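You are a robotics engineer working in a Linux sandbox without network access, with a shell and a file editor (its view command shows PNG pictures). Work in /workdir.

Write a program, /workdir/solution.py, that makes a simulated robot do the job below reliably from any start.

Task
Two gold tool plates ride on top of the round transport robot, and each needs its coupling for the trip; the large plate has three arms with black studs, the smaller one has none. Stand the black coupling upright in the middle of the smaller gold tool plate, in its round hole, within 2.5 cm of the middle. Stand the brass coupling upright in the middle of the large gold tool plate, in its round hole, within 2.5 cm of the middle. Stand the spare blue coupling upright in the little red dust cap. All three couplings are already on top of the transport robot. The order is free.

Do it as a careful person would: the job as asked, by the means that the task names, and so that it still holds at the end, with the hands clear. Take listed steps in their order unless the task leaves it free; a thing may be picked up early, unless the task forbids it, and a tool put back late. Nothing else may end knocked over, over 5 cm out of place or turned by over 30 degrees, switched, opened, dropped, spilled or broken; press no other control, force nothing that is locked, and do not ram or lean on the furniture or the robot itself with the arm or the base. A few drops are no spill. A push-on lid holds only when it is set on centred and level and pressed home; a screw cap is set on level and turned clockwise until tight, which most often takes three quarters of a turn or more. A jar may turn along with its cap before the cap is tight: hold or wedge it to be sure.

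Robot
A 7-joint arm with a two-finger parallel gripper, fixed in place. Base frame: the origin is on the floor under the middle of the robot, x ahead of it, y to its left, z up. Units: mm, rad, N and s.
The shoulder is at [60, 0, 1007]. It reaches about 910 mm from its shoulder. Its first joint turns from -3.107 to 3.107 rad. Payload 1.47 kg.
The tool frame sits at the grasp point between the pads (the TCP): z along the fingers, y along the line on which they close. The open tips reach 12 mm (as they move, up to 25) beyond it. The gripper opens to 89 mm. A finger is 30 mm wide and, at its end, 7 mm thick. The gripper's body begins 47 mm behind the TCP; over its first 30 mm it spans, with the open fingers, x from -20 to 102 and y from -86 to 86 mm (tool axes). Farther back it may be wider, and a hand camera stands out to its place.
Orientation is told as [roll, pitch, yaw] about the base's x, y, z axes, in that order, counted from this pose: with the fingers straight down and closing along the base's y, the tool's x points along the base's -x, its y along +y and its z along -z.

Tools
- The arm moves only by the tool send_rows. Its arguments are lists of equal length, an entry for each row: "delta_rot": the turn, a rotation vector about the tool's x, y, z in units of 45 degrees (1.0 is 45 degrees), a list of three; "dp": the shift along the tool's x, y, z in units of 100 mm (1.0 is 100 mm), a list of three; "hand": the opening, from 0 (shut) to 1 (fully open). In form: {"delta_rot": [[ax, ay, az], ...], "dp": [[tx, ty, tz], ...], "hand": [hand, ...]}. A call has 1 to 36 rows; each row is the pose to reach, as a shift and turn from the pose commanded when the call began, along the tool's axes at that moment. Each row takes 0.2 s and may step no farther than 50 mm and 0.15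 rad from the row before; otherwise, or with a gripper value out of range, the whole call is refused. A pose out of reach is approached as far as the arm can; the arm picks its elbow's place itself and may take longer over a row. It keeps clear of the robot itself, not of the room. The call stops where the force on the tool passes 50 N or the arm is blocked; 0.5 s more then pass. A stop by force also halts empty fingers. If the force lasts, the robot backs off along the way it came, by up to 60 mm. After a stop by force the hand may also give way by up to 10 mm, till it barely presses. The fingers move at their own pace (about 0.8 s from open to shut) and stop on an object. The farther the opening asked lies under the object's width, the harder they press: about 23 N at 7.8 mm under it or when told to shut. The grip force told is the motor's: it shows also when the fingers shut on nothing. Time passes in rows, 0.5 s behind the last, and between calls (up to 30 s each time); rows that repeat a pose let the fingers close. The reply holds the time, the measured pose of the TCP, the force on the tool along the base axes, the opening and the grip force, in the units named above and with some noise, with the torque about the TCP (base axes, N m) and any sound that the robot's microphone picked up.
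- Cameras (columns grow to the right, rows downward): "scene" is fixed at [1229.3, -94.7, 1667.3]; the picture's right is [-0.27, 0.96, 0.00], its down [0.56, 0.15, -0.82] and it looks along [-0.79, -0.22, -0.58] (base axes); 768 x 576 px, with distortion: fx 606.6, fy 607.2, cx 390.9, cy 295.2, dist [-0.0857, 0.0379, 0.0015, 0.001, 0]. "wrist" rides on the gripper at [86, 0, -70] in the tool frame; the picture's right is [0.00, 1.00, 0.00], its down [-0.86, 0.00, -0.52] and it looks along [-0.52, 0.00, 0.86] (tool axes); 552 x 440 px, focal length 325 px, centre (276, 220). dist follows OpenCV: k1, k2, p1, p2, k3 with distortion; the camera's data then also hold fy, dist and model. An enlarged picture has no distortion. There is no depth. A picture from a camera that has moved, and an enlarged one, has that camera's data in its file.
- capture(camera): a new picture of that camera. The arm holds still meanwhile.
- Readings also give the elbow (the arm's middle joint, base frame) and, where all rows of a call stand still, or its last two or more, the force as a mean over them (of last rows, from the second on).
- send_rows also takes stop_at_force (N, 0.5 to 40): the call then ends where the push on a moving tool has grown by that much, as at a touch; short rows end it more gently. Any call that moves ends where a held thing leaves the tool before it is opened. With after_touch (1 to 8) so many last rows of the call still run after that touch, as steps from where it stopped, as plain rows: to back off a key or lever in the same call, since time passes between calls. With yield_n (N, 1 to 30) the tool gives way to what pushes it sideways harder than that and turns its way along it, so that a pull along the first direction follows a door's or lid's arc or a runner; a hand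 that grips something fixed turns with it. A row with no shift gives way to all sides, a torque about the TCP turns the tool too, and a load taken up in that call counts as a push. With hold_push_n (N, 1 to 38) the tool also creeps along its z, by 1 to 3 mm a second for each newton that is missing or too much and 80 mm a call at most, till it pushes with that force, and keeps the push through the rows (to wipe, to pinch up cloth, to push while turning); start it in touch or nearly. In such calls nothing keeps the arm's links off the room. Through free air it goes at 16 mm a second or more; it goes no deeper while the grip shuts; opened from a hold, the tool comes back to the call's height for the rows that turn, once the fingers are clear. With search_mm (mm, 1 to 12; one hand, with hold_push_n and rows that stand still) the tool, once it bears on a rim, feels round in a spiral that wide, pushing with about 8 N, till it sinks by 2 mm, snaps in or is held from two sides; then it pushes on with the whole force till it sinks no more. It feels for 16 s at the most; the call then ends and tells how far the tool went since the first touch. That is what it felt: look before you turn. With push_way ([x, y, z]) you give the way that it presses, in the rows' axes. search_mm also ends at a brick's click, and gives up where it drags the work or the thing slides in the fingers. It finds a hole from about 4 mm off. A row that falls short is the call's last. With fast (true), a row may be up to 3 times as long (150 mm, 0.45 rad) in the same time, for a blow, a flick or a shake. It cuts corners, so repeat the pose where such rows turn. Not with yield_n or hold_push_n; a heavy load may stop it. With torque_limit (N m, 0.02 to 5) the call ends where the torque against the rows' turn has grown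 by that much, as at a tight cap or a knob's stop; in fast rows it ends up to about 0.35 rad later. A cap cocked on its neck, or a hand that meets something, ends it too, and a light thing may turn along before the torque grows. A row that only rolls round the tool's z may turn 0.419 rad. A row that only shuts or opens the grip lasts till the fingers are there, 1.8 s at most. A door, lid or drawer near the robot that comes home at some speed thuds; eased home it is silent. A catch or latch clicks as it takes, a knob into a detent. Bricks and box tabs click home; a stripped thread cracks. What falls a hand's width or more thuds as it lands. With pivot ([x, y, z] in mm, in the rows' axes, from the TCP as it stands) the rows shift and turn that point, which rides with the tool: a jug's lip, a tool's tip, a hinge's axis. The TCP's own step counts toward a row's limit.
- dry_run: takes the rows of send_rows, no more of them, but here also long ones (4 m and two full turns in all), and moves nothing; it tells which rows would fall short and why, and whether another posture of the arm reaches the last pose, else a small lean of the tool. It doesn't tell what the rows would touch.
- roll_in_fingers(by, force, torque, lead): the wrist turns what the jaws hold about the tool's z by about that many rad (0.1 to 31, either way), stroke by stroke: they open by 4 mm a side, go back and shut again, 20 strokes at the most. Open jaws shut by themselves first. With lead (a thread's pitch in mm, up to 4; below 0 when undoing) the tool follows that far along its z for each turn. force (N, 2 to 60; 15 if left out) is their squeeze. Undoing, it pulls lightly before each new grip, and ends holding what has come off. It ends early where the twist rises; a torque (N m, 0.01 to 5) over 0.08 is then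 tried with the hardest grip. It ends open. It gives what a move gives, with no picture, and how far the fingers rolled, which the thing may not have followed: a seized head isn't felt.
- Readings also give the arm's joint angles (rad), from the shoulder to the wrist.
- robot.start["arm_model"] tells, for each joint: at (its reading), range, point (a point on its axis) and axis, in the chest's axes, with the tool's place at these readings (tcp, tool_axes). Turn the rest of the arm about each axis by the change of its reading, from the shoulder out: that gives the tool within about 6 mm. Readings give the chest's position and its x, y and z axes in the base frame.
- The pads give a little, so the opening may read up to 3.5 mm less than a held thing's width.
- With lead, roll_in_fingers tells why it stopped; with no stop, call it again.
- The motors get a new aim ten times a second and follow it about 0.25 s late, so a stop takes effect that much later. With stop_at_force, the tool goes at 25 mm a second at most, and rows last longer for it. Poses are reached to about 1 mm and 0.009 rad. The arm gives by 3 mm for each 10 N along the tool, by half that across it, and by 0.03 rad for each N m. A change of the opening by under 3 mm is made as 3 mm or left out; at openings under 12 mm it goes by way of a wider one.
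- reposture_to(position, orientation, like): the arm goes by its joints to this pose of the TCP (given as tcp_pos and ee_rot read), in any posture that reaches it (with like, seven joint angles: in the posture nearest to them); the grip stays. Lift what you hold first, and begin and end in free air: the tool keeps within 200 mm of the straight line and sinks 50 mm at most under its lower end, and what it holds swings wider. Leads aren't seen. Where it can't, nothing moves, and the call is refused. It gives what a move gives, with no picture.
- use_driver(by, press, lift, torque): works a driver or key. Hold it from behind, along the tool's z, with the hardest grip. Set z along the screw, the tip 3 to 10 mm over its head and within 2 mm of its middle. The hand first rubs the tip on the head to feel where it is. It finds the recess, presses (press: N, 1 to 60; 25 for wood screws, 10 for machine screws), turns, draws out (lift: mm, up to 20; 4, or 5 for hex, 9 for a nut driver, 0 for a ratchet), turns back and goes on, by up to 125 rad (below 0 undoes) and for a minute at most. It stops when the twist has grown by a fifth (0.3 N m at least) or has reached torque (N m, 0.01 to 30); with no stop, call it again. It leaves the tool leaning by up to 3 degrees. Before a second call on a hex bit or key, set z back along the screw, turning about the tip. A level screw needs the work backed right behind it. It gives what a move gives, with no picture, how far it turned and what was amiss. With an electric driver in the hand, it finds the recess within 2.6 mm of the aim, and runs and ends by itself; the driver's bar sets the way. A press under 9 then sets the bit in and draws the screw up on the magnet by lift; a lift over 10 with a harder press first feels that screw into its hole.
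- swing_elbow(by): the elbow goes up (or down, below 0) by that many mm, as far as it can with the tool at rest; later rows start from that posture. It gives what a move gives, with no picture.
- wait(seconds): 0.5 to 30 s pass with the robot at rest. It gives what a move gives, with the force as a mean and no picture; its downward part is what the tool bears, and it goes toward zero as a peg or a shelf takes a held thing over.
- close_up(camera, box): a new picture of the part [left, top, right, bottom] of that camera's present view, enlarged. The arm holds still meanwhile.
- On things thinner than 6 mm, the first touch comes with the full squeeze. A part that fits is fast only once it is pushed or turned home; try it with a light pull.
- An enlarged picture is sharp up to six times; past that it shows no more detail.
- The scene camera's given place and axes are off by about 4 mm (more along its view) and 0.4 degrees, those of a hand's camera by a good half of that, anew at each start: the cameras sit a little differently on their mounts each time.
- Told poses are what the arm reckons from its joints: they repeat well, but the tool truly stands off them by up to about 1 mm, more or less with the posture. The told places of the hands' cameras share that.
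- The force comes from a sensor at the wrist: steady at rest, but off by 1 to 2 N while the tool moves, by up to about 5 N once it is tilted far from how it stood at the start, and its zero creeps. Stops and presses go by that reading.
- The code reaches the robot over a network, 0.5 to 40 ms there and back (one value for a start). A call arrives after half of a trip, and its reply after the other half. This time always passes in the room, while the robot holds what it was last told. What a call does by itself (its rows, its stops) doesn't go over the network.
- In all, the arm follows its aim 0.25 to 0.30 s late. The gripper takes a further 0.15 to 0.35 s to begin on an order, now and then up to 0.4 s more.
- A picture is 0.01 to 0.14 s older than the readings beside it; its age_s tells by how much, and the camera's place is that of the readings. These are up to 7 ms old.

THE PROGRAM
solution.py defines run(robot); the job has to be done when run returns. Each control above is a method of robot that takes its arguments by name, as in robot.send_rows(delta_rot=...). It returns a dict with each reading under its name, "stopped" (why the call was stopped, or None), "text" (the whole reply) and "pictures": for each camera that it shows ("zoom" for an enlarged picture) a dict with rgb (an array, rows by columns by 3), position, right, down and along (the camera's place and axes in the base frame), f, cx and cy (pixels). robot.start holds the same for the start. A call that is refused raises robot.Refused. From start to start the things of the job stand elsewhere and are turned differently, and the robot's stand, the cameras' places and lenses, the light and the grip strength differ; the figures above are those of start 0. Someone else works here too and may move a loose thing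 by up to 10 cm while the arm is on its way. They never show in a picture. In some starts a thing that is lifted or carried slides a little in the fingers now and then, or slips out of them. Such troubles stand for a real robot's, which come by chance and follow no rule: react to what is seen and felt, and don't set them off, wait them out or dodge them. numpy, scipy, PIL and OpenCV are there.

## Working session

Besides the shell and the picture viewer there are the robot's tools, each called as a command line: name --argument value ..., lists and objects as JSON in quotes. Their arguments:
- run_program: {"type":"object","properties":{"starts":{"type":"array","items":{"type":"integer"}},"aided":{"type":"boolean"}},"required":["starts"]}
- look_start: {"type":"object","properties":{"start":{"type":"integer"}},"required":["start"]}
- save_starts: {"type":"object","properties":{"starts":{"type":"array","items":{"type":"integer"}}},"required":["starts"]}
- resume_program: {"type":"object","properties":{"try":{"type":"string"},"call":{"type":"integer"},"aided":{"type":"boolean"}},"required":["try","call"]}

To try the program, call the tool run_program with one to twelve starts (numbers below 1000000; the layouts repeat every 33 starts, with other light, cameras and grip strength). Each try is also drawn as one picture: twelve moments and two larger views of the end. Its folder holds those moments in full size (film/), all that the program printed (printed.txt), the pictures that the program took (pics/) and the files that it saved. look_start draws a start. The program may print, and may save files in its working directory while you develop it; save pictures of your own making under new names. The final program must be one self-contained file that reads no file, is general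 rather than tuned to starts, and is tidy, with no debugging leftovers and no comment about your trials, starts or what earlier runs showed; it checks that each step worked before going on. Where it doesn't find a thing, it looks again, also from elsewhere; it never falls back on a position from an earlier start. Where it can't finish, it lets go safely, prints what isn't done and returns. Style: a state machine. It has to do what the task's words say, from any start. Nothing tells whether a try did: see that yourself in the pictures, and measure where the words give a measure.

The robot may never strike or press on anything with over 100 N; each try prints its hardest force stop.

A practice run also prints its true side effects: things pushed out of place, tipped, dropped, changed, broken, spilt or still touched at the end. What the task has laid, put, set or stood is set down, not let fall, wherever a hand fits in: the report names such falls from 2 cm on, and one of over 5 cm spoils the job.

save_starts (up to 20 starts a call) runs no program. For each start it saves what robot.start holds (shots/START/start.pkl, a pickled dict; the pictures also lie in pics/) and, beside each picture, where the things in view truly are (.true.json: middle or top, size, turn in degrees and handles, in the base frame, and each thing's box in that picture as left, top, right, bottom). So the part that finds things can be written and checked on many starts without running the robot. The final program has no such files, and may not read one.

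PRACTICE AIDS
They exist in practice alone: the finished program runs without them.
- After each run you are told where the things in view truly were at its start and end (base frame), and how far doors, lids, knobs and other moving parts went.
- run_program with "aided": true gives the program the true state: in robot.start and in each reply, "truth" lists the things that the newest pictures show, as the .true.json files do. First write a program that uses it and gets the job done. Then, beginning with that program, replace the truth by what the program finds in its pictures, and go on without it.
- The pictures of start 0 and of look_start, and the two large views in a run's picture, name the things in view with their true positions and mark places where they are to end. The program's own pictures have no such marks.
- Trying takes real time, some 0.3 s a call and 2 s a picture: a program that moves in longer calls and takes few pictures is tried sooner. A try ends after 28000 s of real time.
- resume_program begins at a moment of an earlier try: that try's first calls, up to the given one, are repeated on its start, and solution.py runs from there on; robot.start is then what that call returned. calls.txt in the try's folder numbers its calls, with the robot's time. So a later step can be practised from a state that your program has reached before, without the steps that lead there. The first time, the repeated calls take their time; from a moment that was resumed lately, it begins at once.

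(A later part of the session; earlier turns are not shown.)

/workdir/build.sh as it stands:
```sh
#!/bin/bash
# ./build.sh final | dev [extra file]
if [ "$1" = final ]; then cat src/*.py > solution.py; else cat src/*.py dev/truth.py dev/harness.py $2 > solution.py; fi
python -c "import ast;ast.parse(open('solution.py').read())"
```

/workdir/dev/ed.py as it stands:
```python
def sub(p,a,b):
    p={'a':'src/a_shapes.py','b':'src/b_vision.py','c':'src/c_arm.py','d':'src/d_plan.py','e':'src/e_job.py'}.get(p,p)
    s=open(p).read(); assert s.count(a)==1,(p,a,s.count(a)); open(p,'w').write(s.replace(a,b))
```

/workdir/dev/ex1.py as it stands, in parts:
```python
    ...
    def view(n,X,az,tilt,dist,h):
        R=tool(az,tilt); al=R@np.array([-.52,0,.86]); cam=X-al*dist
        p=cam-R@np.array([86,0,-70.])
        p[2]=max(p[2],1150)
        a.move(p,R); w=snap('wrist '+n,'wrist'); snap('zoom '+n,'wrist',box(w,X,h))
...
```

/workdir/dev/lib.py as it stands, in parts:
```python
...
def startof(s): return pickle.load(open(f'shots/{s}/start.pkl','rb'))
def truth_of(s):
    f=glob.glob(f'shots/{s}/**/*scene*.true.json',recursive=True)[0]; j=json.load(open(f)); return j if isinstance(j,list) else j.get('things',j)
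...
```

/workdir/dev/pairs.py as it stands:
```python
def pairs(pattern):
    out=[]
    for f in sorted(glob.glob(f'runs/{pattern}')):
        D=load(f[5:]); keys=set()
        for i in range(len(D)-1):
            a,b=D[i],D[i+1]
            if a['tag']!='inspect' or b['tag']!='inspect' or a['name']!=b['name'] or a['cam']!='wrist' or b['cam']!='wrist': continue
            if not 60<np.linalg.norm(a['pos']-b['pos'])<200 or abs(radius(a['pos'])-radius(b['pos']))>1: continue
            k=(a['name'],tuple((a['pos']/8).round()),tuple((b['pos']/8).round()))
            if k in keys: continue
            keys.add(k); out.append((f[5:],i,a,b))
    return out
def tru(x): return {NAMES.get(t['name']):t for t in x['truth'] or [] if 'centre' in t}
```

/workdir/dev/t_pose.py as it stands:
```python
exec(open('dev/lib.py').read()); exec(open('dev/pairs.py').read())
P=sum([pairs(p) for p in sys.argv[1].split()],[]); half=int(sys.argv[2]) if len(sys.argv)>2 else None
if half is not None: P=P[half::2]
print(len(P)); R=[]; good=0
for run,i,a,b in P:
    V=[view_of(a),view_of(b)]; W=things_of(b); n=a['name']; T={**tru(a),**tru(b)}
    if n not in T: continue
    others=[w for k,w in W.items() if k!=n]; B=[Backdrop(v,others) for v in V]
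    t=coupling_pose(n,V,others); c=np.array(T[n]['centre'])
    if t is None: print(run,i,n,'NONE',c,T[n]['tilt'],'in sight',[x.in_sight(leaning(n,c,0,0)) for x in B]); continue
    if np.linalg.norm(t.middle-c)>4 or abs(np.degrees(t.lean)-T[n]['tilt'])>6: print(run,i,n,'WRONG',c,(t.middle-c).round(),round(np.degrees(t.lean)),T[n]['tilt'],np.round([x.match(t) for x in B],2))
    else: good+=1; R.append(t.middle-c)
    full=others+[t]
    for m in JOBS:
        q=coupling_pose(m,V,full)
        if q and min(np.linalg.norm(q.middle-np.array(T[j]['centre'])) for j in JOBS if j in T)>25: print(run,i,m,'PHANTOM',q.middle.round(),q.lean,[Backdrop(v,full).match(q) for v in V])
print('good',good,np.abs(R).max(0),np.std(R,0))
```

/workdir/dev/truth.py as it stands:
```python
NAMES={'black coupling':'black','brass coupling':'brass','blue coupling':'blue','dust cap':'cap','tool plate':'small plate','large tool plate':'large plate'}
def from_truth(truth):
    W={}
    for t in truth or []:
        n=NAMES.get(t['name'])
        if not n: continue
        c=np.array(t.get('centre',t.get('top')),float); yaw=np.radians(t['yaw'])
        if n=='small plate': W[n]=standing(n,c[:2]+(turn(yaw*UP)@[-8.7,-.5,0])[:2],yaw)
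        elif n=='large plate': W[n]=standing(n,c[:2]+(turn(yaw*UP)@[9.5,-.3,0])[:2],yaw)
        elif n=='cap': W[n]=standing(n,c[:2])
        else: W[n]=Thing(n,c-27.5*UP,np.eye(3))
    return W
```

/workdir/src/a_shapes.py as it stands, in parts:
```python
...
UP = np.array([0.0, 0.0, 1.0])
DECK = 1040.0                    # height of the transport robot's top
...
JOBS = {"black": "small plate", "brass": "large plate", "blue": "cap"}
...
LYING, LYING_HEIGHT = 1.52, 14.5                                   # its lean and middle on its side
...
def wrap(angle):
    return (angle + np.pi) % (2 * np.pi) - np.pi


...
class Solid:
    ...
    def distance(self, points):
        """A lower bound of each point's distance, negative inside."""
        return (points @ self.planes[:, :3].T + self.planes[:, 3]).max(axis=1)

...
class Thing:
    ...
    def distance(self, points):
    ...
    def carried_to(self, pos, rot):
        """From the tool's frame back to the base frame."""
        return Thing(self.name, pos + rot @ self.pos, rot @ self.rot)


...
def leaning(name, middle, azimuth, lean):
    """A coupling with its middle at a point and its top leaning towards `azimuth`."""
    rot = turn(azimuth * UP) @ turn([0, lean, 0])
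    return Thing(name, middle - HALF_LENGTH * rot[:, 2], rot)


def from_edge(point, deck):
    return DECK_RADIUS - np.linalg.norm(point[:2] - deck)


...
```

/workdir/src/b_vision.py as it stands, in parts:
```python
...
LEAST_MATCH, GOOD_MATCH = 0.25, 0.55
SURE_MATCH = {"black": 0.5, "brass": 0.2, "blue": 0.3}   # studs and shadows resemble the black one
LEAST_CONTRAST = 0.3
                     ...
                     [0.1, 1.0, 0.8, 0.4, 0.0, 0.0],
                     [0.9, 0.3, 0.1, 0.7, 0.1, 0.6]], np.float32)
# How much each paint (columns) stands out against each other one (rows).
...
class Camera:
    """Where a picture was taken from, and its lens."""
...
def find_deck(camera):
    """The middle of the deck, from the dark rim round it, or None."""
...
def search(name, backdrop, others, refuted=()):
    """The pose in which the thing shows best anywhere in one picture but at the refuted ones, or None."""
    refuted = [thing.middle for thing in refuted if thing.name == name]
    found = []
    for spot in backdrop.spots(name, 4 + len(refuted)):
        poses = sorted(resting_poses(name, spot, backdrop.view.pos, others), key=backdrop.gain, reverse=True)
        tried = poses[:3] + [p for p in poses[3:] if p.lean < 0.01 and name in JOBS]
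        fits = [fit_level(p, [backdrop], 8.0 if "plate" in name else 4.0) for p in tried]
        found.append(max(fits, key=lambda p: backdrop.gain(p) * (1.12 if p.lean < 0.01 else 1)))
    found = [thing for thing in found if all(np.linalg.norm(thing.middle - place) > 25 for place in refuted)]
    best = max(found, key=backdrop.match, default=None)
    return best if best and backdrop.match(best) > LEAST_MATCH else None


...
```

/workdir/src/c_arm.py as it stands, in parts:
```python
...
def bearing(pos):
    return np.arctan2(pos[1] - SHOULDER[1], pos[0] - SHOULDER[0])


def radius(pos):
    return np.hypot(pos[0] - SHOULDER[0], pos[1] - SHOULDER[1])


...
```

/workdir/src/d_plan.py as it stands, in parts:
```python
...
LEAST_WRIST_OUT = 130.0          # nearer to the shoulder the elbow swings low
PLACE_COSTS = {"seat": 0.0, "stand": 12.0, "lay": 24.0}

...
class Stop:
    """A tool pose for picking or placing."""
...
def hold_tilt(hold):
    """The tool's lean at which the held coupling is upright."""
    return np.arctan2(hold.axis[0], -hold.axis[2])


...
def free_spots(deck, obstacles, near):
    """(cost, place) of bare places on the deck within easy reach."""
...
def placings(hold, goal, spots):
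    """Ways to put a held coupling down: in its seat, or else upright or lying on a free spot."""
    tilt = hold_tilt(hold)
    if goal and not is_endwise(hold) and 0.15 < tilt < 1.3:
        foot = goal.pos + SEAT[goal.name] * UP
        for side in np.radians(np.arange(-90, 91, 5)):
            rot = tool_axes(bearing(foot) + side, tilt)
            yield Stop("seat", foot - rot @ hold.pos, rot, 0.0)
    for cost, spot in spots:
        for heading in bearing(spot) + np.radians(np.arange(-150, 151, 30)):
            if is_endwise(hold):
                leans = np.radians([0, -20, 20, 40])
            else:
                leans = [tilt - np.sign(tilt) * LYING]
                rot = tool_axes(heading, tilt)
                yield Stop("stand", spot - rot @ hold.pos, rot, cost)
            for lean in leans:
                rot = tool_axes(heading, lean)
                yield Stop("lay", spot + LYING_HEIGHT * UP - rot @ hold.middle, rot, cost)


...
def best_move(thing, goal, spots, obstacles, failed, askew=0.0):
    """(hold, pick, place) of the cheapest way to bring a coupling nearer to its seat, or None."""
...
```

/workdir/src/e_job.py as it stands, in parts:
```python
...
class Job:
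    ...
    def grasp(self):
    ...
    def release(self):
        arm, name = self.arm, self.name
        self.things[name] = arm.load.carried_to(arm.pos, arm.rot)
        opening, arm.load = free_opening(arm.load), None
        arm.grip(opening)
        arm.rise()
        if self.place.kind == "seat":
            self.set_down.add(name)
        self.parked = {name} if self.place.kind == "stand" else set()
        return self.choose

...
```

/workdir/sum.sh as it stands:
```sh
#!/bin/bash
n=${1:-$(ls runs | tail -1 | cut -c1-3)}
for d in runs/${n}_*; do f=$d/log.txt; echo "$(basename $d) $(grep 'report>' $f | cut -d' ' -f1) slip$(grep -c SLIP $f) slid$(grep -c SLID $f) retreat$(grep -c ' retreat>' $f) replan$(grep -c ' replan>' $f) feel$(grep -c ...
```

```bash
cd /workdir && python - <<'E'
exec(open('dev/ed.py').read())
sub('d','''                yield Stop("lay", spot + LYING_HEIGHT * UP - rot @ hold.middle, rot, cost)
''','''                awkward = 1 + np.cos(hold.carried_to(spot, rot).azimuth - bearing(spot))
                yield Stop("lay", spot + LYING_HEIGHT * UP - rot @ hold.middle, rot, cost + 10 * awkward)
''')
sub('d','''    """Ways to put a held coupling down: in its seat, or else upright or lying on a free spot."""''',
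'''    """Ways to put a held coupling down: in its seat, or on a free spot, upright or with its top towards the arm."""''')
sub('b',"[0.9, 0.3, 0.1, 0.7, 0.1, 0.6]]","[0.9, 0.3, 0.1, 0.8, 0.1, 0.6]]")
sub('b',"""    found = [thing for thing in found if all(np.linalg.norm(thing.middle - place) > 25 for place in refuted)]
""","""    found = [thing for thing in found if from_edge(thing.middle, backdrop.view.deck) > -10
             and all(np.linalg.norm(thing.middle - place) > 25 for place in refuted)]
""")
sub('e','''        self.parked = {name} if self.place.kind == "stand" else set()
''','''        if self.place.kind == "lay":
            self.failed.append(self.pick)
        self.parked = {name} if self.place.kind == "stand" else set()
''')
sub('b','"black": 0.5, "brass": 0.2','"black": 0.2, "brass": 0.2')
E
cat > dev/t_chain.py <<'E'
exec(open('dev/lib.py').read())
rng=np.random.default_rng(int(sys.argv[1])); C=Counter()
for s in list(range(33))*int(sys.argv[2]):
    W=from_truth(truth_of(s)); deck=find_deck(Camera(startof(s)['pictures']['scene']))
    n=list(JOBS)[rng.integers(3)]; obs=[w for k,w in W.items() if k!=n]
    while 1:
        f=rng.uniform(0,.8)**2; c=W[n].pos*(1-f)+f*W[JOBS[n]].pos+np.r_[rng.normal(0,45,2),LYING_HEIGHT]; th=leaning(n,c,rng.uniform(-np.pi,np.pi),LYING)
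        if rng.random()<.06: th=leaning(n,np.r_[c[:2],DECK+27.5],0,np.pi-.01)
        d=min(o.distance(th.corners) for o in obs)
        if d>0 and from_edge(c,deck)>10: break
    out=f"{s} {n} r{radius(c):.0f} az{np.degrees(wrap(th.azimuth-bearing(c))):.0f} lean{np.degrees(th.lean):.0f} gap{min(d,99):.0f}:"; kinds=[]; worst=0; failed=[]
    for k in range(6):
        spots=free_spots(deck,obs,th.pos); m=kinds[-1:]==['stand'] and best_move(th,W[JOBS[n]],[],obs,failed)
        for a in (0,.35,.7) if th.lean>.15 else (0,): m=m or best_move(th,W[JOBS[n]],spots,obs,failed,a)
        if not m: kinds.append('NONE'); break
        h,p,q=m; kinds.append(q.kind); worst=max(worst,p.cost); out+=f" | t{np.degrees(hold_tilt(h)):.0f} {p.cost:.0f} {q.kind} {q.cost:.0f}"
        if q.kind=='seat': break
        th=h.carried_to(q.pos,q.rot); th=leaning(n,th.middle,th.azimuth,LYING if q.kind=='lay' else 0)
        if q.kind=='lay': failed.append(p)
    C[' '.join(kinds)]+=1
    if len(kinds)>2 or kinds[-1]!='seat' or worst>20: print(out,kinds[-1])
print(C)
E
export OMP_NUM_THREADS=1; python dev/t_chain.py 1 2 > v/p0.txt 2>&1 & python dev/t_chain.py 2 2 > v/p1.txt 2>&1; wait; cat v/p0.txt v/p1.txt
```

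```text
0 brass r649 az-120 lean87 gap3: | t70 25 seat 8 seat
1 brass r637 az-82 lean87 gap56: | t180 4 lay 28 | t-30 2 stand 15 | t40 1 seat 3 seat
6 brass r563 az-38 lean87 gap99: | t-90 4 lay 25 | t-30 2 stand 17 | t60 2 seat 3 seat
8 brass r597 az10 lean87 gap14: | t100 1 lay 31 | t70 5 stand 15 | t50 2 seat 4 seat
10 brass r678 az-92 lean87 gap43: | t70 26 seat 6 seat
14 brass r674 az-32 lean87 gap24: | t-110 8 lay 26 | t-30 2 stand 16 | t35 1 seat 3 seat
15 black r587 az28 lean87 gap62: | t-100 5 lay 25 | t-30 2 stand 16 | t60 2 seat 5 seat
16 brass r626 az-22 lean87 gap32: | t-100 5 lay 26 | t-50 2 stand 20 | t10 0 seat 2 seat
18 blue r675 az59 lean87 gap21: | t180 6 lay 28 | t-90 0 lay 25 | t-50 7 stand 19 | t40 1 seat 1 seat
30 blue r605 az161 lean87 gap4: | t40 30 seat 1 seat
4 blue r626 az64 lean179 gap6: | t-110 17 lay 28 | t-40 2 stand 19 | t10 0 seat 0 seat
9 black r628 az-7 lean179 gap54: | t-120 6 lay 30 | t-40 2 stand 18 | t40 1 seat 2 seat
13 brass r574 az45 lean87 gap39: | t-90 4 lay 25 | t-30 4 stand 17 | t10 0 seat 1 seat
18 black r750 az59 lean87 gap48: | t180 8 lay 28 | t-90 0 lay 25 | t-50 7 stand 19 | t50 2 seat 5 seat
Counter({'seat': 38, 'stand seat': 15, 'lay stand seat': 9, 'lay lay stand seat': 2, 'lay seat': 2})
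1 black r545 az5 lean87 gap99: | t90 0 lay 30 | t70 5 stand 15 | t50 2 seat 5 seat
2 black r462 az75 lean87 gap13: | t180 5 lay 28 | t-40 2 stand 18 | t45 2 seat 2 seat
8 brass r716 az-14 lean87 gap26: | t120 7 lay 33 | t70 5 stand 15 | t50 2 seat 4 seat
10 brass r598 az33 lean87 gap99: | t180 5 lay 29 | t-50 1 stand 21 | t55 2 seat 2 seat
13 blue r474 az6 lean179 gap38: | t-120 5 lay 31 | t-40 2 stand 20 | t10 0 seat 0 seat
15 black r666 az-56 lean87 gap57: | t180 6 lay 28 | t-30 2 stand 16 | t60 2 seat 5 seat
18 blue r635 az-66 lean87 gap46: | t180 4 lay 27 | t-90 0 lay 25 | t-50 7 stand 19 | t40 1 seat 1 seat
19 black r549 az32 lean87 gap19: | t-90 7 lay 25 | t-30 2 stand 16 | t30 1 seat 2 seat
21 brass r557 az25 lean179 gap99: | t-120 8 lay 34 | t70 4 stand 15 | t50 2 seat 4 seat
32 black r707 az82 lean87 gap11: | t120 32 lay 37 | t70 4 stand 15 | t50 2 seat 4 seat
4 black r662 az57 lean87 gap37: | t180 6 lay 28 | t-30 2 stand 17 | t50 2 seat 5 seat
6 brass r485 az81 lean179 gap24: | t-120 5 lay 30 | t-40 2 stand 18 | t60 2 seat 3 seat
15 blue r626 az-73 lean87 gap99: | t180 3 lay 29 | t-30 2 stand 18 | t10 0 seat 0 seat
Counter({'seat': 32, 'stand seat': 13, 'lay stand seat': 12, 'lay seat': 8, 'lay lay stand seat': 1})
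```

```bash
cd /workdir && export OMP_NUM_THREADS=1; python dev/t_pose.py '017_* 019_*' 0 > v/p0.txt 2>&1 & python dev/t_pose.py '017_* 019_*' 1 > v/p1.txt 2>&1; wait; cat v/p0.txt v/p1.txt | grep -v 'False_, np.False_'
```

```text
122
017_start16 31 brass WRONG [ 395. -354. 1075.] [ 2. -0. -8.] 0 0 [0.36 0.24]
good 113 [2.94 2.66 0.5 ] [1.01 0.75 0.35]
121
017_start16 17 brass WRONG [ 395. -354. 1075.] [ 2. -1. -8.] 0 0 [0.49 0.36]
019_start30 43 brass WRONG [  24. -585. 1075.] [ 1.  1. 20.] 0 0 [0.37 0.25]
good 110 [3.47 2.93 0.5 ] [1.05 0.77 0.36]
```

```bash
cd /workdir && python - <<'E'
exec(open('dev/ed.py').read())
sub('b','"black": 0.2, "brass": 0.2, "blue": 0.3}','"black": 0.32, "brass": 0.2, "blue": 0.25}')
sub('d','''                awkward = 1 + np.cos(hold.carried_to(spot, rot).azimuth - bearing(spot))
                yield Stop("lay", spot + LYING_HEIGHT * UP - rot @ hold.middle, rot, cost + 10 * awkward)
''','''                awkward = abs(abs(wrap(hold.carried_to(spot, rot).azimuth - bearing(spot))) - HANDY_AZIMUTH)
                yield Stop("lay", spot + LYING_HEIGHT * UP - rot @ hold.middle, rot, cost + 8 * awkward)
''')
sub('d','''upright or with its top towards the arm."""''','''upright or lying handy for a new grasp."""''')
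sub('d','''PLACE_COSTS =''','''HANDY_AZIMUTH = 2.45             # of a lying coupling's top, from outward, for a grasp that can stand it up
PLACE_COSTS =''')
E
export OMP_NUM_THREADS=1; python dev/t_chain.py 1 2 > v/p0.txt 2>&1 & python dev/t_chain.py 2 2 > v/p1.txt 2>&1; wait; cat v/p0.txt v/p1.txt | grep -E 'Counter|NONE|lay.*lay'
```

```text
Counter({'seat': 38, 'stand seat': 15, 'lay seat': 12, 'lay stand seat': 1})
Counter({'seat': 32, 'lay seat': 15, 'stand seat': 13, 'lay stand seat': 6})
```

```bash
cd /workdir && ./build.sh dev; rm -rf runs/00[3-8]_*/pics runs/01[1-3]_*/pics
```

```text
(no output)
```

run_program --starts '[24,32,35,36,37,38,40,42,43,44,45,57]' --aided true

```text
start 24: the program ran to its end; ended at 141 s after 98 calls; force stops 0; side effects: none; picture: runs/020_start24/film.png
truly, at the start (base frame, mm): black coupling middle [331.0, 341.0, 1067.0], turned -59.0 degrees; tool plate middle [411.0, 620.0, 1070.0], turned -178.0 degrees; brass coupling middle [420.0, 198.0, 1067.0], turned -101.0 degrees; large tool plate middle [596.0, 246.0, 1070.0], turned -24.0 degrees; blue coupling middle [413.0, 353.0, 1067.0], turned -95.0 degrees; dust cap top [371.0, 256.0, 1044.0], turned 5.0 degrees; dust cap middle [371.0, 256.0, 1049.0], turned 5.0 degrees
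truly, at the end (base frame, mm): black coupling middle [419.0, 620.0, 1075.0], turned -37.0 degrees; tool plate middle [411.0, 620.0, 1070.0], turned -178.0 degrees; brass coupling middle [605.0, 241.0, 1075.0], turned -82.0 degrees; large tool plate middle [596.0, 246.0, 1070.0], turned -24.0 degrees; blue coupling middle [372.0, 257.0, 1073.0], turned -100.0 degrees; dust cap top [371.0, 256.0, 1044.0], turned 5.0 degrees; dust cap middle [371.0, 256.0, 1049.0], turned 5.0 degrees; transport robot stop button middle [196.0, 501.0, 975.0], slid to 0.0 (shut 0.0, open 8.0)
truly, parts that move: transport robot stop button slides from 0 (shut) to 8 (open) mm: 0 at the start, 0 to 0 on the way, 0 at the end
All three couplings stand in their places.

start 32: the program ran to its end; ended at 281 s after 162 calls; force stops 0; side effects: coupling tipped; dust cap was pushed out of place; coupling was dropped, not set down; picture: runs/020_start32/film.png
truly, at the start (base frame, mm): black coupling middle [365.0, -452.0, 1067.0], turned 40.0 degrees; tool plate middle [493.0, -601.0, 1070.0], turned 136.0 degrees; brass coupling middle [373.0, -512.0, 1067.0], turned -127.0 degrees; large tool plate middle [314.0, -692.0, 1070.0], turned -48.0 degrees; blue coupling middle [275.0, -436.0, 1067.0], turned -89.0 degrees; dust cap top [180.0, -372.0, 1044.0], turned 139.0 degrees; dust cap middle [180.0, -372.0, 1049.0], turned 139.0 degrees
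truly, at the end (base frame, mm): black coupling middle [490.0, -592.0, 1075.0], turned 50.0 degrees; tool plate middle [493.0, -601.0, 1070.0], turned 136.0 degrees; brass coupling middle [319.0, -699.0, 1075.0], turned -176.0 degrees; large tool plate middle [314.0, -692.0, 1070.0], turned -48.0 degrees; blue coupling middle [248.0, -332.0, 1073.0], turned 104.0 degrees; dust cap top [248.0, -332.0, 1044.0], turned 136.0 degrees; dust cap middle [248.0, -332.0, 1049.0], turned 136.0 degrees
truly, parts that move: transport robot stop button slides from 0 (shut) to 8 (open) mm: 0 at the start, 0 to 0 on the way, 0 at the end
Not done: the black coupling does not stand in the small plate.

start 35: the program ran to its end; ended at 144 s after 100 calls; force stops 0; side effects: none; picture: runs/020_start35/film.png
truly, at the start (base frame, mm): black coupling middle [469.0, -230.0, 1067.0], turned 39.0 degrees; tool plate middle [808.0, -199.0, 1070.0], turned 57.0 degrees; brass coupling middle [461.0, -429.0, 1067.0], turned -132.0 degrees; large tool plate middle [643.0, -577.0, 1070.0], turned 123.0 degrees; blue coupling middle [468.0, -154.0, 1067.0], turned -176.0 degrees; dust cap top [474.0, -309.0, 1044.0], turned 116.0 degrees; dust cap middle [474.0, -309.0, 1049.0], turned 116.0 degrees
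truly, at the end (base frame, mm): black coupling middle [804.0, -207.0, 1075.0], turned 54.0 degrees; tool plate middle [808.0, -199.0, 1070.0], turned 57.0 degrees; brass coupling middle [638.0, -568.0, 1075.0], turned -144.0 degrees; large tool plate middle [643.0, -577.0, 1070.0], turned 123.0 degrees; blue coupling middle [475.0, -309.0, 1073.0], turned 168.0 degrees; dust cap top [474.0, -309.0, 1044.0], turned 116.0 degrees; dust cap middle [474.0, -309.0, 1049.0], turned 116.0 degrees
truly, parts that move: transport robot power switch turns from 0 (shut) to 90 (open) degrees: 90 at the start, 90 to 90 on the way, 90 at the end; transport robot stop button slides from 0 (shut) to 8 (open) mm: 0 at the start, 0 to 0 on the way, 0 at the end; load booking button slides from 0 (shut) to 4 (open) mm: -0 at the start, -0 to -0 on the way, -0 at the end
All three couplings stand in their places.

start 36: the program ran to its end; ended at 174 s after 129 calls; force stops 0; side effects: none; picture: runs/020_start36/film.png
truly, at the start (base frame, mm): black coupling middle [409.0, 317.0, 1067.0], turned 131.0 degrees; tool plate middle [680.0, 509.0, 1070.0], turned -56.0 degrees; brass coupling middle [547.0, 106.0, 1067.0], turned -12.0 degrees; large tool plate middle [800.0, 136.0, 1070.0], turned -101.0 degrees; blue coupling middle [516.0, 277.0, 1067.0], turned -44.0 degrees; dust cap top [602.0, 411.0, 1044.0], turned -24.0 degrees
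truly, at the end (base frame, mm): black coupling middle [675.0, 516.0, 1075.0], turned 114.0 degrees; tool plate middle [680.0, 509.0, 1070.0], turned -56.0 degrees; brass coupling middle [797.0, 127.0, 1075.0], turned -15.0 degrees; large tool plate middle [800.0, 136.0, 1070.0], turned -101.0 degrees; blue coupling middle [601.0, 410.0, 1073.0], turned -38.0 degrees; dust cap top [602.0, 411.0, 1044.0], turned -24.0 degrees; dust cap middle [602.0, 411.0, 1049.0], turned -24.0 degrees
truly, parts that move: transport robot stop button slides from 0 (shut) to 8 (open) mm: 0 at the start, 0 to 0 on the way, 0 at the end; transport robot power switch turns from 0 (shut) to 90 (open) degrees: 90 at the start, 90 to 90 on the way, 90 at the end
All three couplings stand in their places.

start 37: the program ran to its end; ended at 170 s after 120 calls; force stops 0; side effects: none; picture: runs/020_start37/film.png
truly, at the start (base frame, mm): black coupling middle [295.0, -574.0, 1067.0], turned -114.0 degrees; tool plate middle [466.0, -646.0, 1070.0], turned 148.0 degrees; brass coupling middle [297.0, -426.0, 1067.0], turned -67.0 degrees; large tool plate middle [145.0, -751.0, 1070.0], turned -75.0 degrees; blue coupling middle [252.0, -536.0, 1067.0], turned 124.0 degrees; dust cap top [174.0, -502.0, 1044.0], turned -152.0 degrees; dust cap middle [174.0, -502.0, 1049.0], turned -152.0 degrees
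truly, at the end (base frame, mm): black coupling middle [473.0, -650.0, 1075.0], turned -123.0 degrees; tool plate middle [466.0, -646.0, 1070.0], turned 148.0 degrees; brass coupling middle [148.0, -760.0, 1075.0], turned -97.0 degrees; large tool plate middle [145.0, -751.0, 1070.0], turned -75.0 degrees; blue coupling middle [175.0, -503.0, 1073.0], turned 118.0 degrees; dust cap top [175.0, -502.0, 1044.0], turned -152.0 degrees; dust cap middle [175.0, -502.0, 1049.0], turned -152.0 degrees
truly, parts that move: transport robot stop button slides from 0 (shut) to 8 (open) mm: 0 at the start, 0 to 0 on the way, 0 at the end
All three couplings stand in their places.

start 38: the program ran to its end; ended at 146 s after 104 calls; force stops 0; side effects: none; picture: runs/020_start38/film.png
truly, at the start (base frame, mm): black coupling middle [226.0, -554.0, 1067.0], turned 73.0 degrees; tool plate middle [545.0, -607.0, 1070.0], turned -107.0 degrees; brass coupling middle [129.0, -412.0, 1067.0], turned 45.0 degrees; large tool plate middle [279.0, -814.0, 1070.0], turned -153.0 degrees; blue coupling middle [293.0, -439.0, 1067.0], turned -91.0 degrees; dust cap top [298.0, -313.0, 1044.0], turned 45.0 degrees; dust cap middle [298.0, -313.0, 1049.0], turned 45.0 degrees
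truly, at the end (base frame, mm): black coupling middle [547.0, -600.0, 1075.0], turned 105.0 degrees; tool plate middle [545.0, -607.0, 1070.0], turned -107.0 degrees; brass coupling middle [271.0, -817.0, 1075.0], turned 45.0 degrees; large tool plate middle [279.0, -814.0, 1070.0], turned -153.0 degrees; blue coupling middle [299.0, -314.0, 1073.0], turned -82.0 degrees; dust cap top [298.0, -313.0, 1044.0], turned 45.0 degrees; dust cap middle [298.0, -313.0, 1049.0], turned 45.0 degrees
truly, parts that move: transport robot stop button slides from 0 (shut) to 8 (open) mm: 0 at the start, 0 to 0 on the way, 0 at the end; transport robot power switch turns from 0 (shut) to 90 (open) degrees: 90 at the start, 90 to 90 on the way, 90 at the end
All three couplings stand in their places.

start 40: the program ran to its end; ended at 142 s after 102 calls; force stops 0; side effects: none; picture: runs/020_start40/film.png
truly, at the start (base frame, mm): black coupling middle [127.0, -614.0, 1067.0], turned -43.0 degrees; tool plate middle [347.0, -655.0, 1070.0], turned 22.0 degrees; brass coupling middle [159.0, -653.0, 1067.0], turned -168.0 degrees; large tool plate middle [42.0, -806.0, 1070.0], turned 25.0 degrees; blue coupling middle [72.0, -557.0, 1067.0], turned 17.0 degrees; dust cap top [246.0, -426.0, 1044.0], turned -21.0 degrees; dust cap middle [246.0, -426.0, 1049.0], turned -21.0 degrees
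truly, at the end (base frame, mm): black coupling middle [338.0, -658.0, 1075.0], turned -41.0 degrees; tool plate middle [347.0, -655.0, 1070.0], turned 22.0 degrees; brass coupling middle [50.0, -802.0, 1075.0], turned -152.0 degrees; large tool plate middle [42.0, -806.0, 1070.0], turned 25.0 degrees; blue coupling middle [246.0, -428.0, 1073.0], turned 39.0 degrees; dust cap top [246.0, -427.0, 1044.0], turned -21.0 degrees; dust cap middle [246.0, -427.0, 1049.0], turned -21.0 degrees
truly, parts that move: transport robot stop button slides from 0 (shut) to 8 (open) mm: 0 at the start, 0 to 0 on the way, 0 at the end
All three couplings stand in their places.

start 42: the program ran to its end; ended at 295 s after 186 calls; force stops 0; side effects: none; picture: runs/020_start42/film.png
truly, at the start (base frame, mm): black coupling middle [625.0, 48.0, 1067.0], turned 160.0 degrees; tool plate middle [770.0, 285.0, 1070.0], turned -42.0 degrees; brass coupling middle [531.0, 107.0, 1067.0], turned -65.0 degrees; large tool plate middle [697.0, -98.0, 1070.0], turned 59.0 degrees; blue coupling middle [421.0, 161.0, 1067.0], turned 112.0 degrees; dust cap top [412.0, 90.0, 1044.0], turned 154.0 degrees; dust cap middle [412.0, 90.0, 1049.0], turned 154.0 degrees
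truly, at the end (base frame, mm): black coupling middle [762.0, 290.0, 1075.0], turned -42.0 degrees; tool plate middle [770.0, 285.0, 1070.0], turned -42.0 degrees; brass coupling middle [702.0, -91.0, 1075.0], turned -95.0 degrees; large tool plate middle [697.0, -98.0, 1070.0], turned 59.0 degrees; blue coupling middle [412.0, 90.0, 1073.0], turned -146.0 degrees; dust cap top [413.0, 90.0, 1044.0], turned 155.0 degrees; dust cap middle [413.0, 90.0, 1049.0], turned 155.0 degrees
truly, parts that move: transport robot power switch turns from 0 (shut) to 90 (open) degrees: 90 at the start, 90 to 90 on the way, 90 at the end; transport robot stop button slides from 0 (shut) to 8 (open) mm: 0 at the start, 0 to 0 on the way, 0 at the end
All three couplings stand in their places.

start 43: the program ran to its end; ended at 142 s after 102 calls; force stops 0; side effects: none; picture: runs/020_start43/film.png
truly, at the start (base frame, mm): black coupling middle [537.0, -162.0, 1067.0], turned -108.0 degrees; tool plate middle [773.0, -47.0, 1070.0], turned -92.0 degrees; brass coupling middle [542.0, -240.0, 1067.0], turned -49.0 degrees; large tool plate middle [726.0, -475.0, 1070.0], turned 52.0 degrees; blue coupling middle [432.0, -300.0, 1067.0], turned 73.0 degrees; dust cap top [466.0, -224.0, 1044.0], turned -102.0 degrees; dust cap middle [466.0, -224.0, 1049.0], turned -102.0 degrees
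truly, at the end (base frame, mm): black coupling middle [773.0, -38.0, 1075.0], turned -93.0 degrees; tool plate middle [773.0, -47.0, 1070.0], turned -92.0 degrees; brass coupling middle [730.0, -468.0, 1075.0], turned -57.0 degrees; large tool plate middle [726.0, -475.0, 1070.0], turned 52.0 degrees; blue coupling middle [467.0, -225.0, 1073.0], turned 82.0 degrees; dust cap top [466.0, -224.0, 1044.0], turned -101.0 degrees; dust cap middle [466.0, -224.0, 1049.0], turned -101.0 degrees
truly, parts that move: transport robot stop button slides from 0 (shut) to 8 (open) mm: 0 at the start, 0 to 0 on the way, 0 at the end; transport robot power switch turns from 0 (shut) to 90 (open) degrees: 90 at the start, 90 to 90 on the way, 90 at the end
All three couplings stand in their places.

start 44: the program ran to its end; ended at 303 s after 195 calls; force stops 0; side effects: none; picture: runs/020_start44/film.png
truly, at the start (base frame, mm): black coupling middle [429.0, -318.0, 1067.0], turned 148.0 degrees; tool plate middle [790.0, -96.0, 1070.0], turned 27.0 degrees; brass coupling middle [417.0, -428.0, 1067.0], turned 35.0 degrees; large tool plate middle [680.0, -491.0, 1070.0], turned 171.0 degrees; blue coupling middle [539.0, -342.0, 1067.0], turned 6.0 degrees; dust cap top [440.0, -50.0, 1044.0], turned -78.0 degrees; dust cap middle [440.0, -50.0, 1049.0], turned -78.0 degrees
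truly, at the end (base frame, mm): black coupling middle [784.0, -99.0, 1075.0], turned 162.0 degrees; tool plate middle [790.0, -96.0, 1070.0], turned 27.0 degrees; brass coupling middle [671.0, -488.0, 1075.0], turned -166.0 degrees; large tool plate middle [680.0, -491.0, 1070.0], turned 171.0 degrees; blue coupling middle [441.0, -49.0, 1073.0], turned 37.0 degrees; dust cap top [440.0, -49.0, 1044.0], turned -78.0 degrees; dust cap middle [440.0, -49.0, 1049.0], turned -78.0 degrees
truly, parts that move: transport robot power switch turns from 0 (shut) to 90 (open) degrees: 90 at the start, 90 to 90 on the way, 90 at the end; load booking button slides from 0 (shut) to 4 (open) mm: -0 at the start, -0 to -0 on the way, -0 at the end; transport robot stop button slides from 0 (shut) to 8 (open) mm: 0 at the start, 0 to 0 on the way, 0 at the end
All three couplings stand in their places.

start 45: the program ran to its end; ended at 218 s after 138 calls; force stops 0; side effects: none; picture: runs/020_start45/film.png
truly, at the start (base frame, mm): black coupling middle [537.0, -247.0, 1067.0], turned -15.0 degrees; tool plate middle [683.0, -235.0, 1070.0], turned -175.0 degrees; brass coupling middle [390.0, -191.0, 1067.0], turned -115.0 degrees; large tool plate middle [567.0, -495.0, 1070.0], turned 16.0 degrees; blue coupling middle [630.0, -115.0, 1067.0], turned -96.0 degrees; dust cap top [389.0, -395.0, 1044.0], turned 6.0 degrees
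truly, at the end (base frame, mm): black coupling middle [691.0, -233.0, 1075.0], turned -37.0 degrees; tool plate middle [683.0, -235.0, 1070.0], turned -175.0 degrees; brass coupling middle [575.0, -492.0, 1075.0], turned -116.0 degrees; large tool plate middle [567.0, -495.0, 1070.0], turned 16.0 degrees; blue coupling middle [390.0, -393.0, 1073.0], turned -106.0 degrees; dust cap top [389.0, -393.0, 1044.0], turned 6.0 degrees; dust cap middle [389.0, -393.0, 1049.0], turned 6.0 degrees
truly, parts that move: transport robot power switch turns from 0 (shut) to 90 (open) degrees: 90 at the start, 90 to 90 on the way, 90 at the end; transport robot stop button slides from 0 (shut) to 8 (open) mm: 0 at the start, 0 to 0 on the way, 0 at the end; load booking button slides from 0 (shut) to 4 (open) mm: -0 at the start, -0 to -0 on the way, -0 at the end
All three couplings stand in their places.

start 57: the program ran to its end; ended at 141 s after 98 calls; force stops 0; side effects: none; picture: runs/020_start57/film.png
truly, at the start (base frame, mm): black coupling middle [331.0, 341.0, 1067.0], turned -59.0 degrees; tool plate middle [411.0, 620.0, 1070.0], turned -178.0 degrees; brass coupling middle [420.0, 198.0, 1067.0], turned -101.0 degrees; large tool plate middle [596.0, 246.0, 1070.0], turned -24.0 degrees; blue coupling middle [413.0, 353.0, 1067.0], turned -95.0 degrees; dust cap top [371.0, 256.0, 1044.0], turned 5.0 degrees; transport robot stop button middle [196.0, 501.0, 975.0], slid to 0.0 (shut 0.0, open 8.0); dust cap middle [371.0, 256.0, 1049.0], turned 5.0 degrees
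truly, at the end (base frame, mm): black coupling middle [419.0, 620.0, 1075.0], turned -50.0 degrees; tool plate middle [411.0, 620.0, 1070.0], turned -178.0 degrees; brass coupling middle [604.0, 243.0, 1075.0], turned -85.0 degrees; large tool plate middle [596.0, 246.0, 1070.0], turned -24.0 degrees; blue coupling middle [372.0, 256.0, 1073.0], turned -100.0 degrees; dust cap top [371.0, 256.0, 1044.0], turned 5.0 degrees; dust cap middle [371.0, 256.0, 1049.0], turned 5.0 degrees; transport robot stop button middle [196.0, 501.0, 975.0], slid to 0.0 (shut 0.0, open 8.0)
truly, parts that move: transport robot stop button slides from 0 (shut) to 8 (open) mm: 0 at the start, 0 to 0 on the way, 0 at the end
All three couplings stand in their places.
```

```bash
cd /workdir && ./sum.sh
```

```text
020_start24 141s slip0 slid0 retreat0 replan0 feel0 stir1 search0 stop0 low0 err0 RESULT [(black, 1.1, 1075.0, 0), (brass, 1.0, 1075.0, 0), (blue, 1.4, 1073.0, 0)]
020_start32 282s slip3 slid0 retreat1 replan1 feel0 stir1 search1 stop0 low0 err0 RESULT [(black, 17.5, 1075.0, 43), (brass, 1.2, 1075.0, 0), (blue, 0.0, 1073.0, 0)]
020_start35 144s slip0 slid0 retreat0 replan0 feel0 stir1 search0 stop0 low0 err0 RESULT [(black, 0.5, 1075.0, 0), (brass, 0.9, 1075.0, 0), (blue, 1.0, 1073.0, 0)]
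020_start36 174s slip0 slid0 retreat1 replan0 feel0 stir2 search0 stop0 low0 err0 RESULT [(black, 0.3, 1075.0, 0), (brass, 0.9, 1075.0, 0), (blue, 1.4, 1073.0, 0)]
020_start37 170s slip1 slid0 retreat0 replan0 feel0 stir1 search0 stop0 low0 err0 RESULT [(black, 0.7, 1075.0, 0), (brass, 0.9, 1075.0, 0), (blue, 1.0, 1073.0, 0)]
020_start38 146s slip0 slid0 retreat0 replan0 feel0 stir1 search0 stop0 low0 err0 RESULT [(black, 1.5, 1075.0, 0), (brass, 1.2, 1075.0, 0), (blue, 1.4, 1073.0, 0)]
020_start40 142s slip0 slid0 retreat0 replan0 feel0 stir1 search0 stop0 low0 err0 RESULT [(black, 1.3, 1075.0, 0), (brass, 0.8, 1075.0, 0), (blue, 1.0, 1073.0, 0)]
020_start42 295s slip6 slid2 retreat0 replan1 feel0 stir1 search0 stop0 low0 err0 RESULT [(black, 1.3, 1075.0, 0), (brass, 1.0, 1075.0, 0), (blue, 1.0, 1073.0, 0)]
020_start43 142s slip0 slid0 retreat0 replan0 feel0 stir1 search0 stop0 low0 err0 RESULT [(black, 0.3, 1075.0, 0), (brass, 2.1, 1075.0, 0), (blue, 1.4, 1073.0, 0)]
020_start44 303s slip3 slid1 retreat0 replan0 feel0 stir1 search0 stop0 low0 err0 RESULT [(black, 2.1, 1075.0, 0), (brass, 1.3, 1075.0, 0), (blue, 1.0, 1073.0, 0)]
020_start45 218s slip1 slid0 retreat0 replan0 feel0 stir1 search0 stop0 low0 err0 RESULT [(black, 1.0, 1075.0, 0), (brass, 1.4, 1075.0, 0), (blue, 1.0, 1073.0, 0)]
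020_start57 141s slip0 slid0 retreat0 replan0 feel0 stir1 search0 stop0 low0 err0 RESULT [(black, 1.1, 1075.0, 0), (brass, 1.3, 1075.0, 0), (blue, 1.0, 1073.0, 0)]
```

```bash
cd /workdir && ls && cat runs/020_start32/log.txt | head -200
```

```text
build.sh
dev
last.sh
pics
runs
shots
solution.py
src
start0
sum.sh
summ.py
v
8s #0 begin>choose cpu3 off [-0.9 -0.7 -5.3] large plate e[-0.4 -0.5] small plate e[-2.4  1.7] cap e[-1.3 -0.8]
12s #2 inspect>plan cpu2 black@[ 365 -452 1068] e[-0.1  0.5  0. ] lean 0/0
12s #2 plan>approach cpu1 t40 pick 1 [  0. -40.   0.] seat 5 [  0. -40.   0.]
20s #4 approach>retreat cpu2 black@[ 422 -476 1068] e[-0.8  0.6  0. ] lean 0/0
22s #4 retreat>choose cpu0 black@[ 422 -476 1068] e[-14.8   6.6   0. ] lean 0/0
26s #6 inspect>plan cpu2 black@[ 437 -482 1068] e[-0.4  0.7  0. ] lean 0/0
26s #6 plan>approach cpu1 t45 pick 2 [  0. -45.   0.] seat 4 [  0. -45.   0.]
36s #9 approach>grasp cpu1 black@[ 437 -483 1068] e[-0.4  0.4  0. ] lean 0/0
40s #9 grasp>carry cpu0 black@[ 437 -483 1068] e[ 22.6  20.4 -81. ] lean 0/0 gap 30.0
41s #10 carry>lower cpu0 black@[ 459 -550 1155] e[ 0.1  0.5 -0.5] lean 0/0 small plate e[-1.5  0.8]
      stop: SLIP [ 494. -601. 1173.] [1.3, -0.6, 0.2] gap 0.0
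44s #10 lower>lost cpu0 black@[ 459 -550 1155] e[-30.9  41.5  79.5] lean 0/43 small plate e[-1.5  0.8] touch 67.6
46s #11 lost>choose cpu1 black@[ 486 -587 1095] e[-4.1  5.1 19.5] lean 0/43
50s #13 inspect>plan cpu3 black@[ 489 -591 1075] e[-0.7  1.2 -0.1] lean 40/43 az 121
50s #13 plan>choose cpu11 black@[ 489 -591 1075] e[-0.7  1.2 -0.1] lean 40/43 az 121
68s #15 inspect>plan cpu2 brass@[ 372 -512 1068] e[-0.5  0.3  0. ] lean 0/0
68s #15 plan>approach cpu1 t45 pick 2 [ -0. -45.  -0.] seat 4 [-26. -37. -35.]
78s #18 approach>grasp cpu1 brass@[ 373 -512 1068] e[0.3 0.1 0. ] lean 0/0
82s #18 grasp>carry cpu0 brass@[ 373 -512 1068] e[  1.3   0.1 -80. ] lean 0/0 gap 29.2
85s #19 carry>lower cpu1 brass@[ 338 -632 1155] e[ 0.3  0.2 -0.5] lean 0/0 large plate e[-0.7  0.3]
96s #20 lower>release cpu0 brass@[ 319 -699 1103] e[ 0.5  0.  26.5] lean 0/1 large plate e[-0.5  0.3] touch 0.7
98s #20 release>choose cpu0 brass@[ 319 -699 1076] e[0.4 0.2 0.2] lean 0/0
103s #22 inspect>choose cpu1 brass@[ 319 -699 1075] e[ 0.1 -0.2 -0.5] lean 0/0
109s #24 inspect>plan cpu2 blue@[ 274 -436 1068] e[-0.7 -0.   0. ] lean 0/0
109s #24 plan>approach cpu0 t10 pick 0 [ -0. -10.  -0.] seat 0 [  0. -10.  -0.]
117s #27 approach>grasp cpu0 blue@[ 275 -436 1068] e[-0.4  0.2  0. ] lean 0/0
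121s #27 grasp>carry cpu0 blue@[ 275 -436 1068] e[  0.6   0.2 -80. ] lean 0/0 gap 29.6
      stop: SLIP [ 179. -366. 1180.] [0.3, -0.3, 0.0] gap 0.0
123s #27 carry>lost cpu0 blue@[ 275 -436 1068] e[ 88.6 -36.8  12. ] lean 0/90 cap e[-30.4  33.7]
125s #28 lost>choose cpu0 blue@[ 179 -401 1068] e[-6.8 -2.9 12. ] lean 0/90
130s #30 inspect>plan cpu2 blue@[ 185 -398 1051] e[-0.8  0.  -4.7] lean 82/90 az 162
130s #30 plan>approach cpu1 t65 pick 5 [  14.   -9. -123.] seat 4 [  0. -65.   0.]
147s #33 approach>grasp cpu3 blue@[ 187 -398 1051] e[ 1.4  0.2 -4.7] lean 82/90 az 163
151s #33 grasp>carry cpu0 blue@[ 187 -398 1051] e[  3.4   0.2 -84.7] lean 82/90 az 163 gap 29.2
158s #34 carry>replan cpu1 blue@[ 184 -357 1153] e[ 0.5 -1.9 -2.1] lean 5/9 cap e[-23.6 -79.2]
158s #34 replan>carry cpu0 blue@[ 184 -357 1153] e[ 0.5 -1.9 -2.1] lean 5/9
162s #35 carry>lower cpu1 blue@[ 203 -362 1153] e[ 0.2 -1.7 -1.5] lean 0/3 cap e[-23.6 -79.2]
      stop: SLIP [ 217. -395. 1166.] [2.6, -1.0, 0.4] gap 0.0
165s #35 lower>lost cpu0 blue@[ 203 -362 1153] e[  7.2 -50.7  97.5] lean 0/90 cap e[-25.6 -79.2] touch 70.3
167s #36 lost>choose cpu1 blue:-
172s #37 search>choose cpu0 blue@[ 199 -313 1054] e[-0.6 -0.3 -1. ] lean 87/85 az 90
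177s #39 inspect>plan cpu2 blue@[ 200 -312 1054] e[-0.3  0.7 -1. ] lean 87/85 az 91
177s #39 plan>approach cpu2 t65 pick 6 [ -9. -20. 156.] seat 6 [ 47. -45.  47.]
194s #42 approach>grasp cpu2 blue@[ 200 -311 1054] e[-0.   1.8 -1. ] lean 87/85 az 91
198s #42 grasp>carry cpu0 blue@[ 200 -311 1054] e[ -9.   52.8 -81. ] lean 87/85 az 91 gap 30.0
204s #43 carry>lower cpu1 blue@[ 249 -331 1151] e[ 0.6 -0.1 -2. ] lean 5/6 cap e[ 0.5 -0.3]
215s #44 lower>stir cpu1 blue@[ 249 -331 1101] e[ 0.5  0.7 27.5] lean 0/0 cap e[ 0.5 -0.3] touch -0.7
225s #45 stir>release cpu1 blue@[ 248 -332 1076] e[0.5 0.2 1.8] lean 0/1 touch 0.0
228s #45 release>choose cpu0 blue@[ 249 -331 1072] e[ 0.5  0.8 -1.1] lean 0/0
235s #47 inspect>choose cpu0 blue@[ 248 -332 1073] e[-0.4  0.3 -0.5] lean 0/0
240s #49 inspect>plan cpu2 black@[ 489 -591 1076] e[-0.7  1.1  0. ] lean 42/43 az 122
240s #49 plan>choose cpu6 black@[ 489 -591 1076] e[-0.7  1.1  0. ] lean 42/43 az 122
251s #51 inspect>plan cpu2 black@[ 490 -591 1075] e[-0.3  1.2 -0.5] lean 41/43 az 123
251s #51 plan>choose cpu8 black@[ 490 -591 1075] e[-0.3  1.2 -0.5] lean 41/43 az 123
264s #53 inspect>plan cpu4 black@[ 489 -591 1075] e[-0.5  0.8 -0.5] lean 43/43 az 122
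264s #53 plan>choose cpu7 black@[ 489 -591 1075] e[-0.5  0.8 -0.5] lean 43/43 az 122
278s #55 inspect>choose cpu1 brass@[ 319 -699 1075] e[-0.1  0.1 -0.5] lean 0/0
282s #55 finish>report cpu0 
282s #55 report>None cpu0 
RESULT [('black', 17.5, 1075.0, 43), ('brass', 1.2, 1075.0, 0), ('blue', 0.0, 1073.0, 0)]
```

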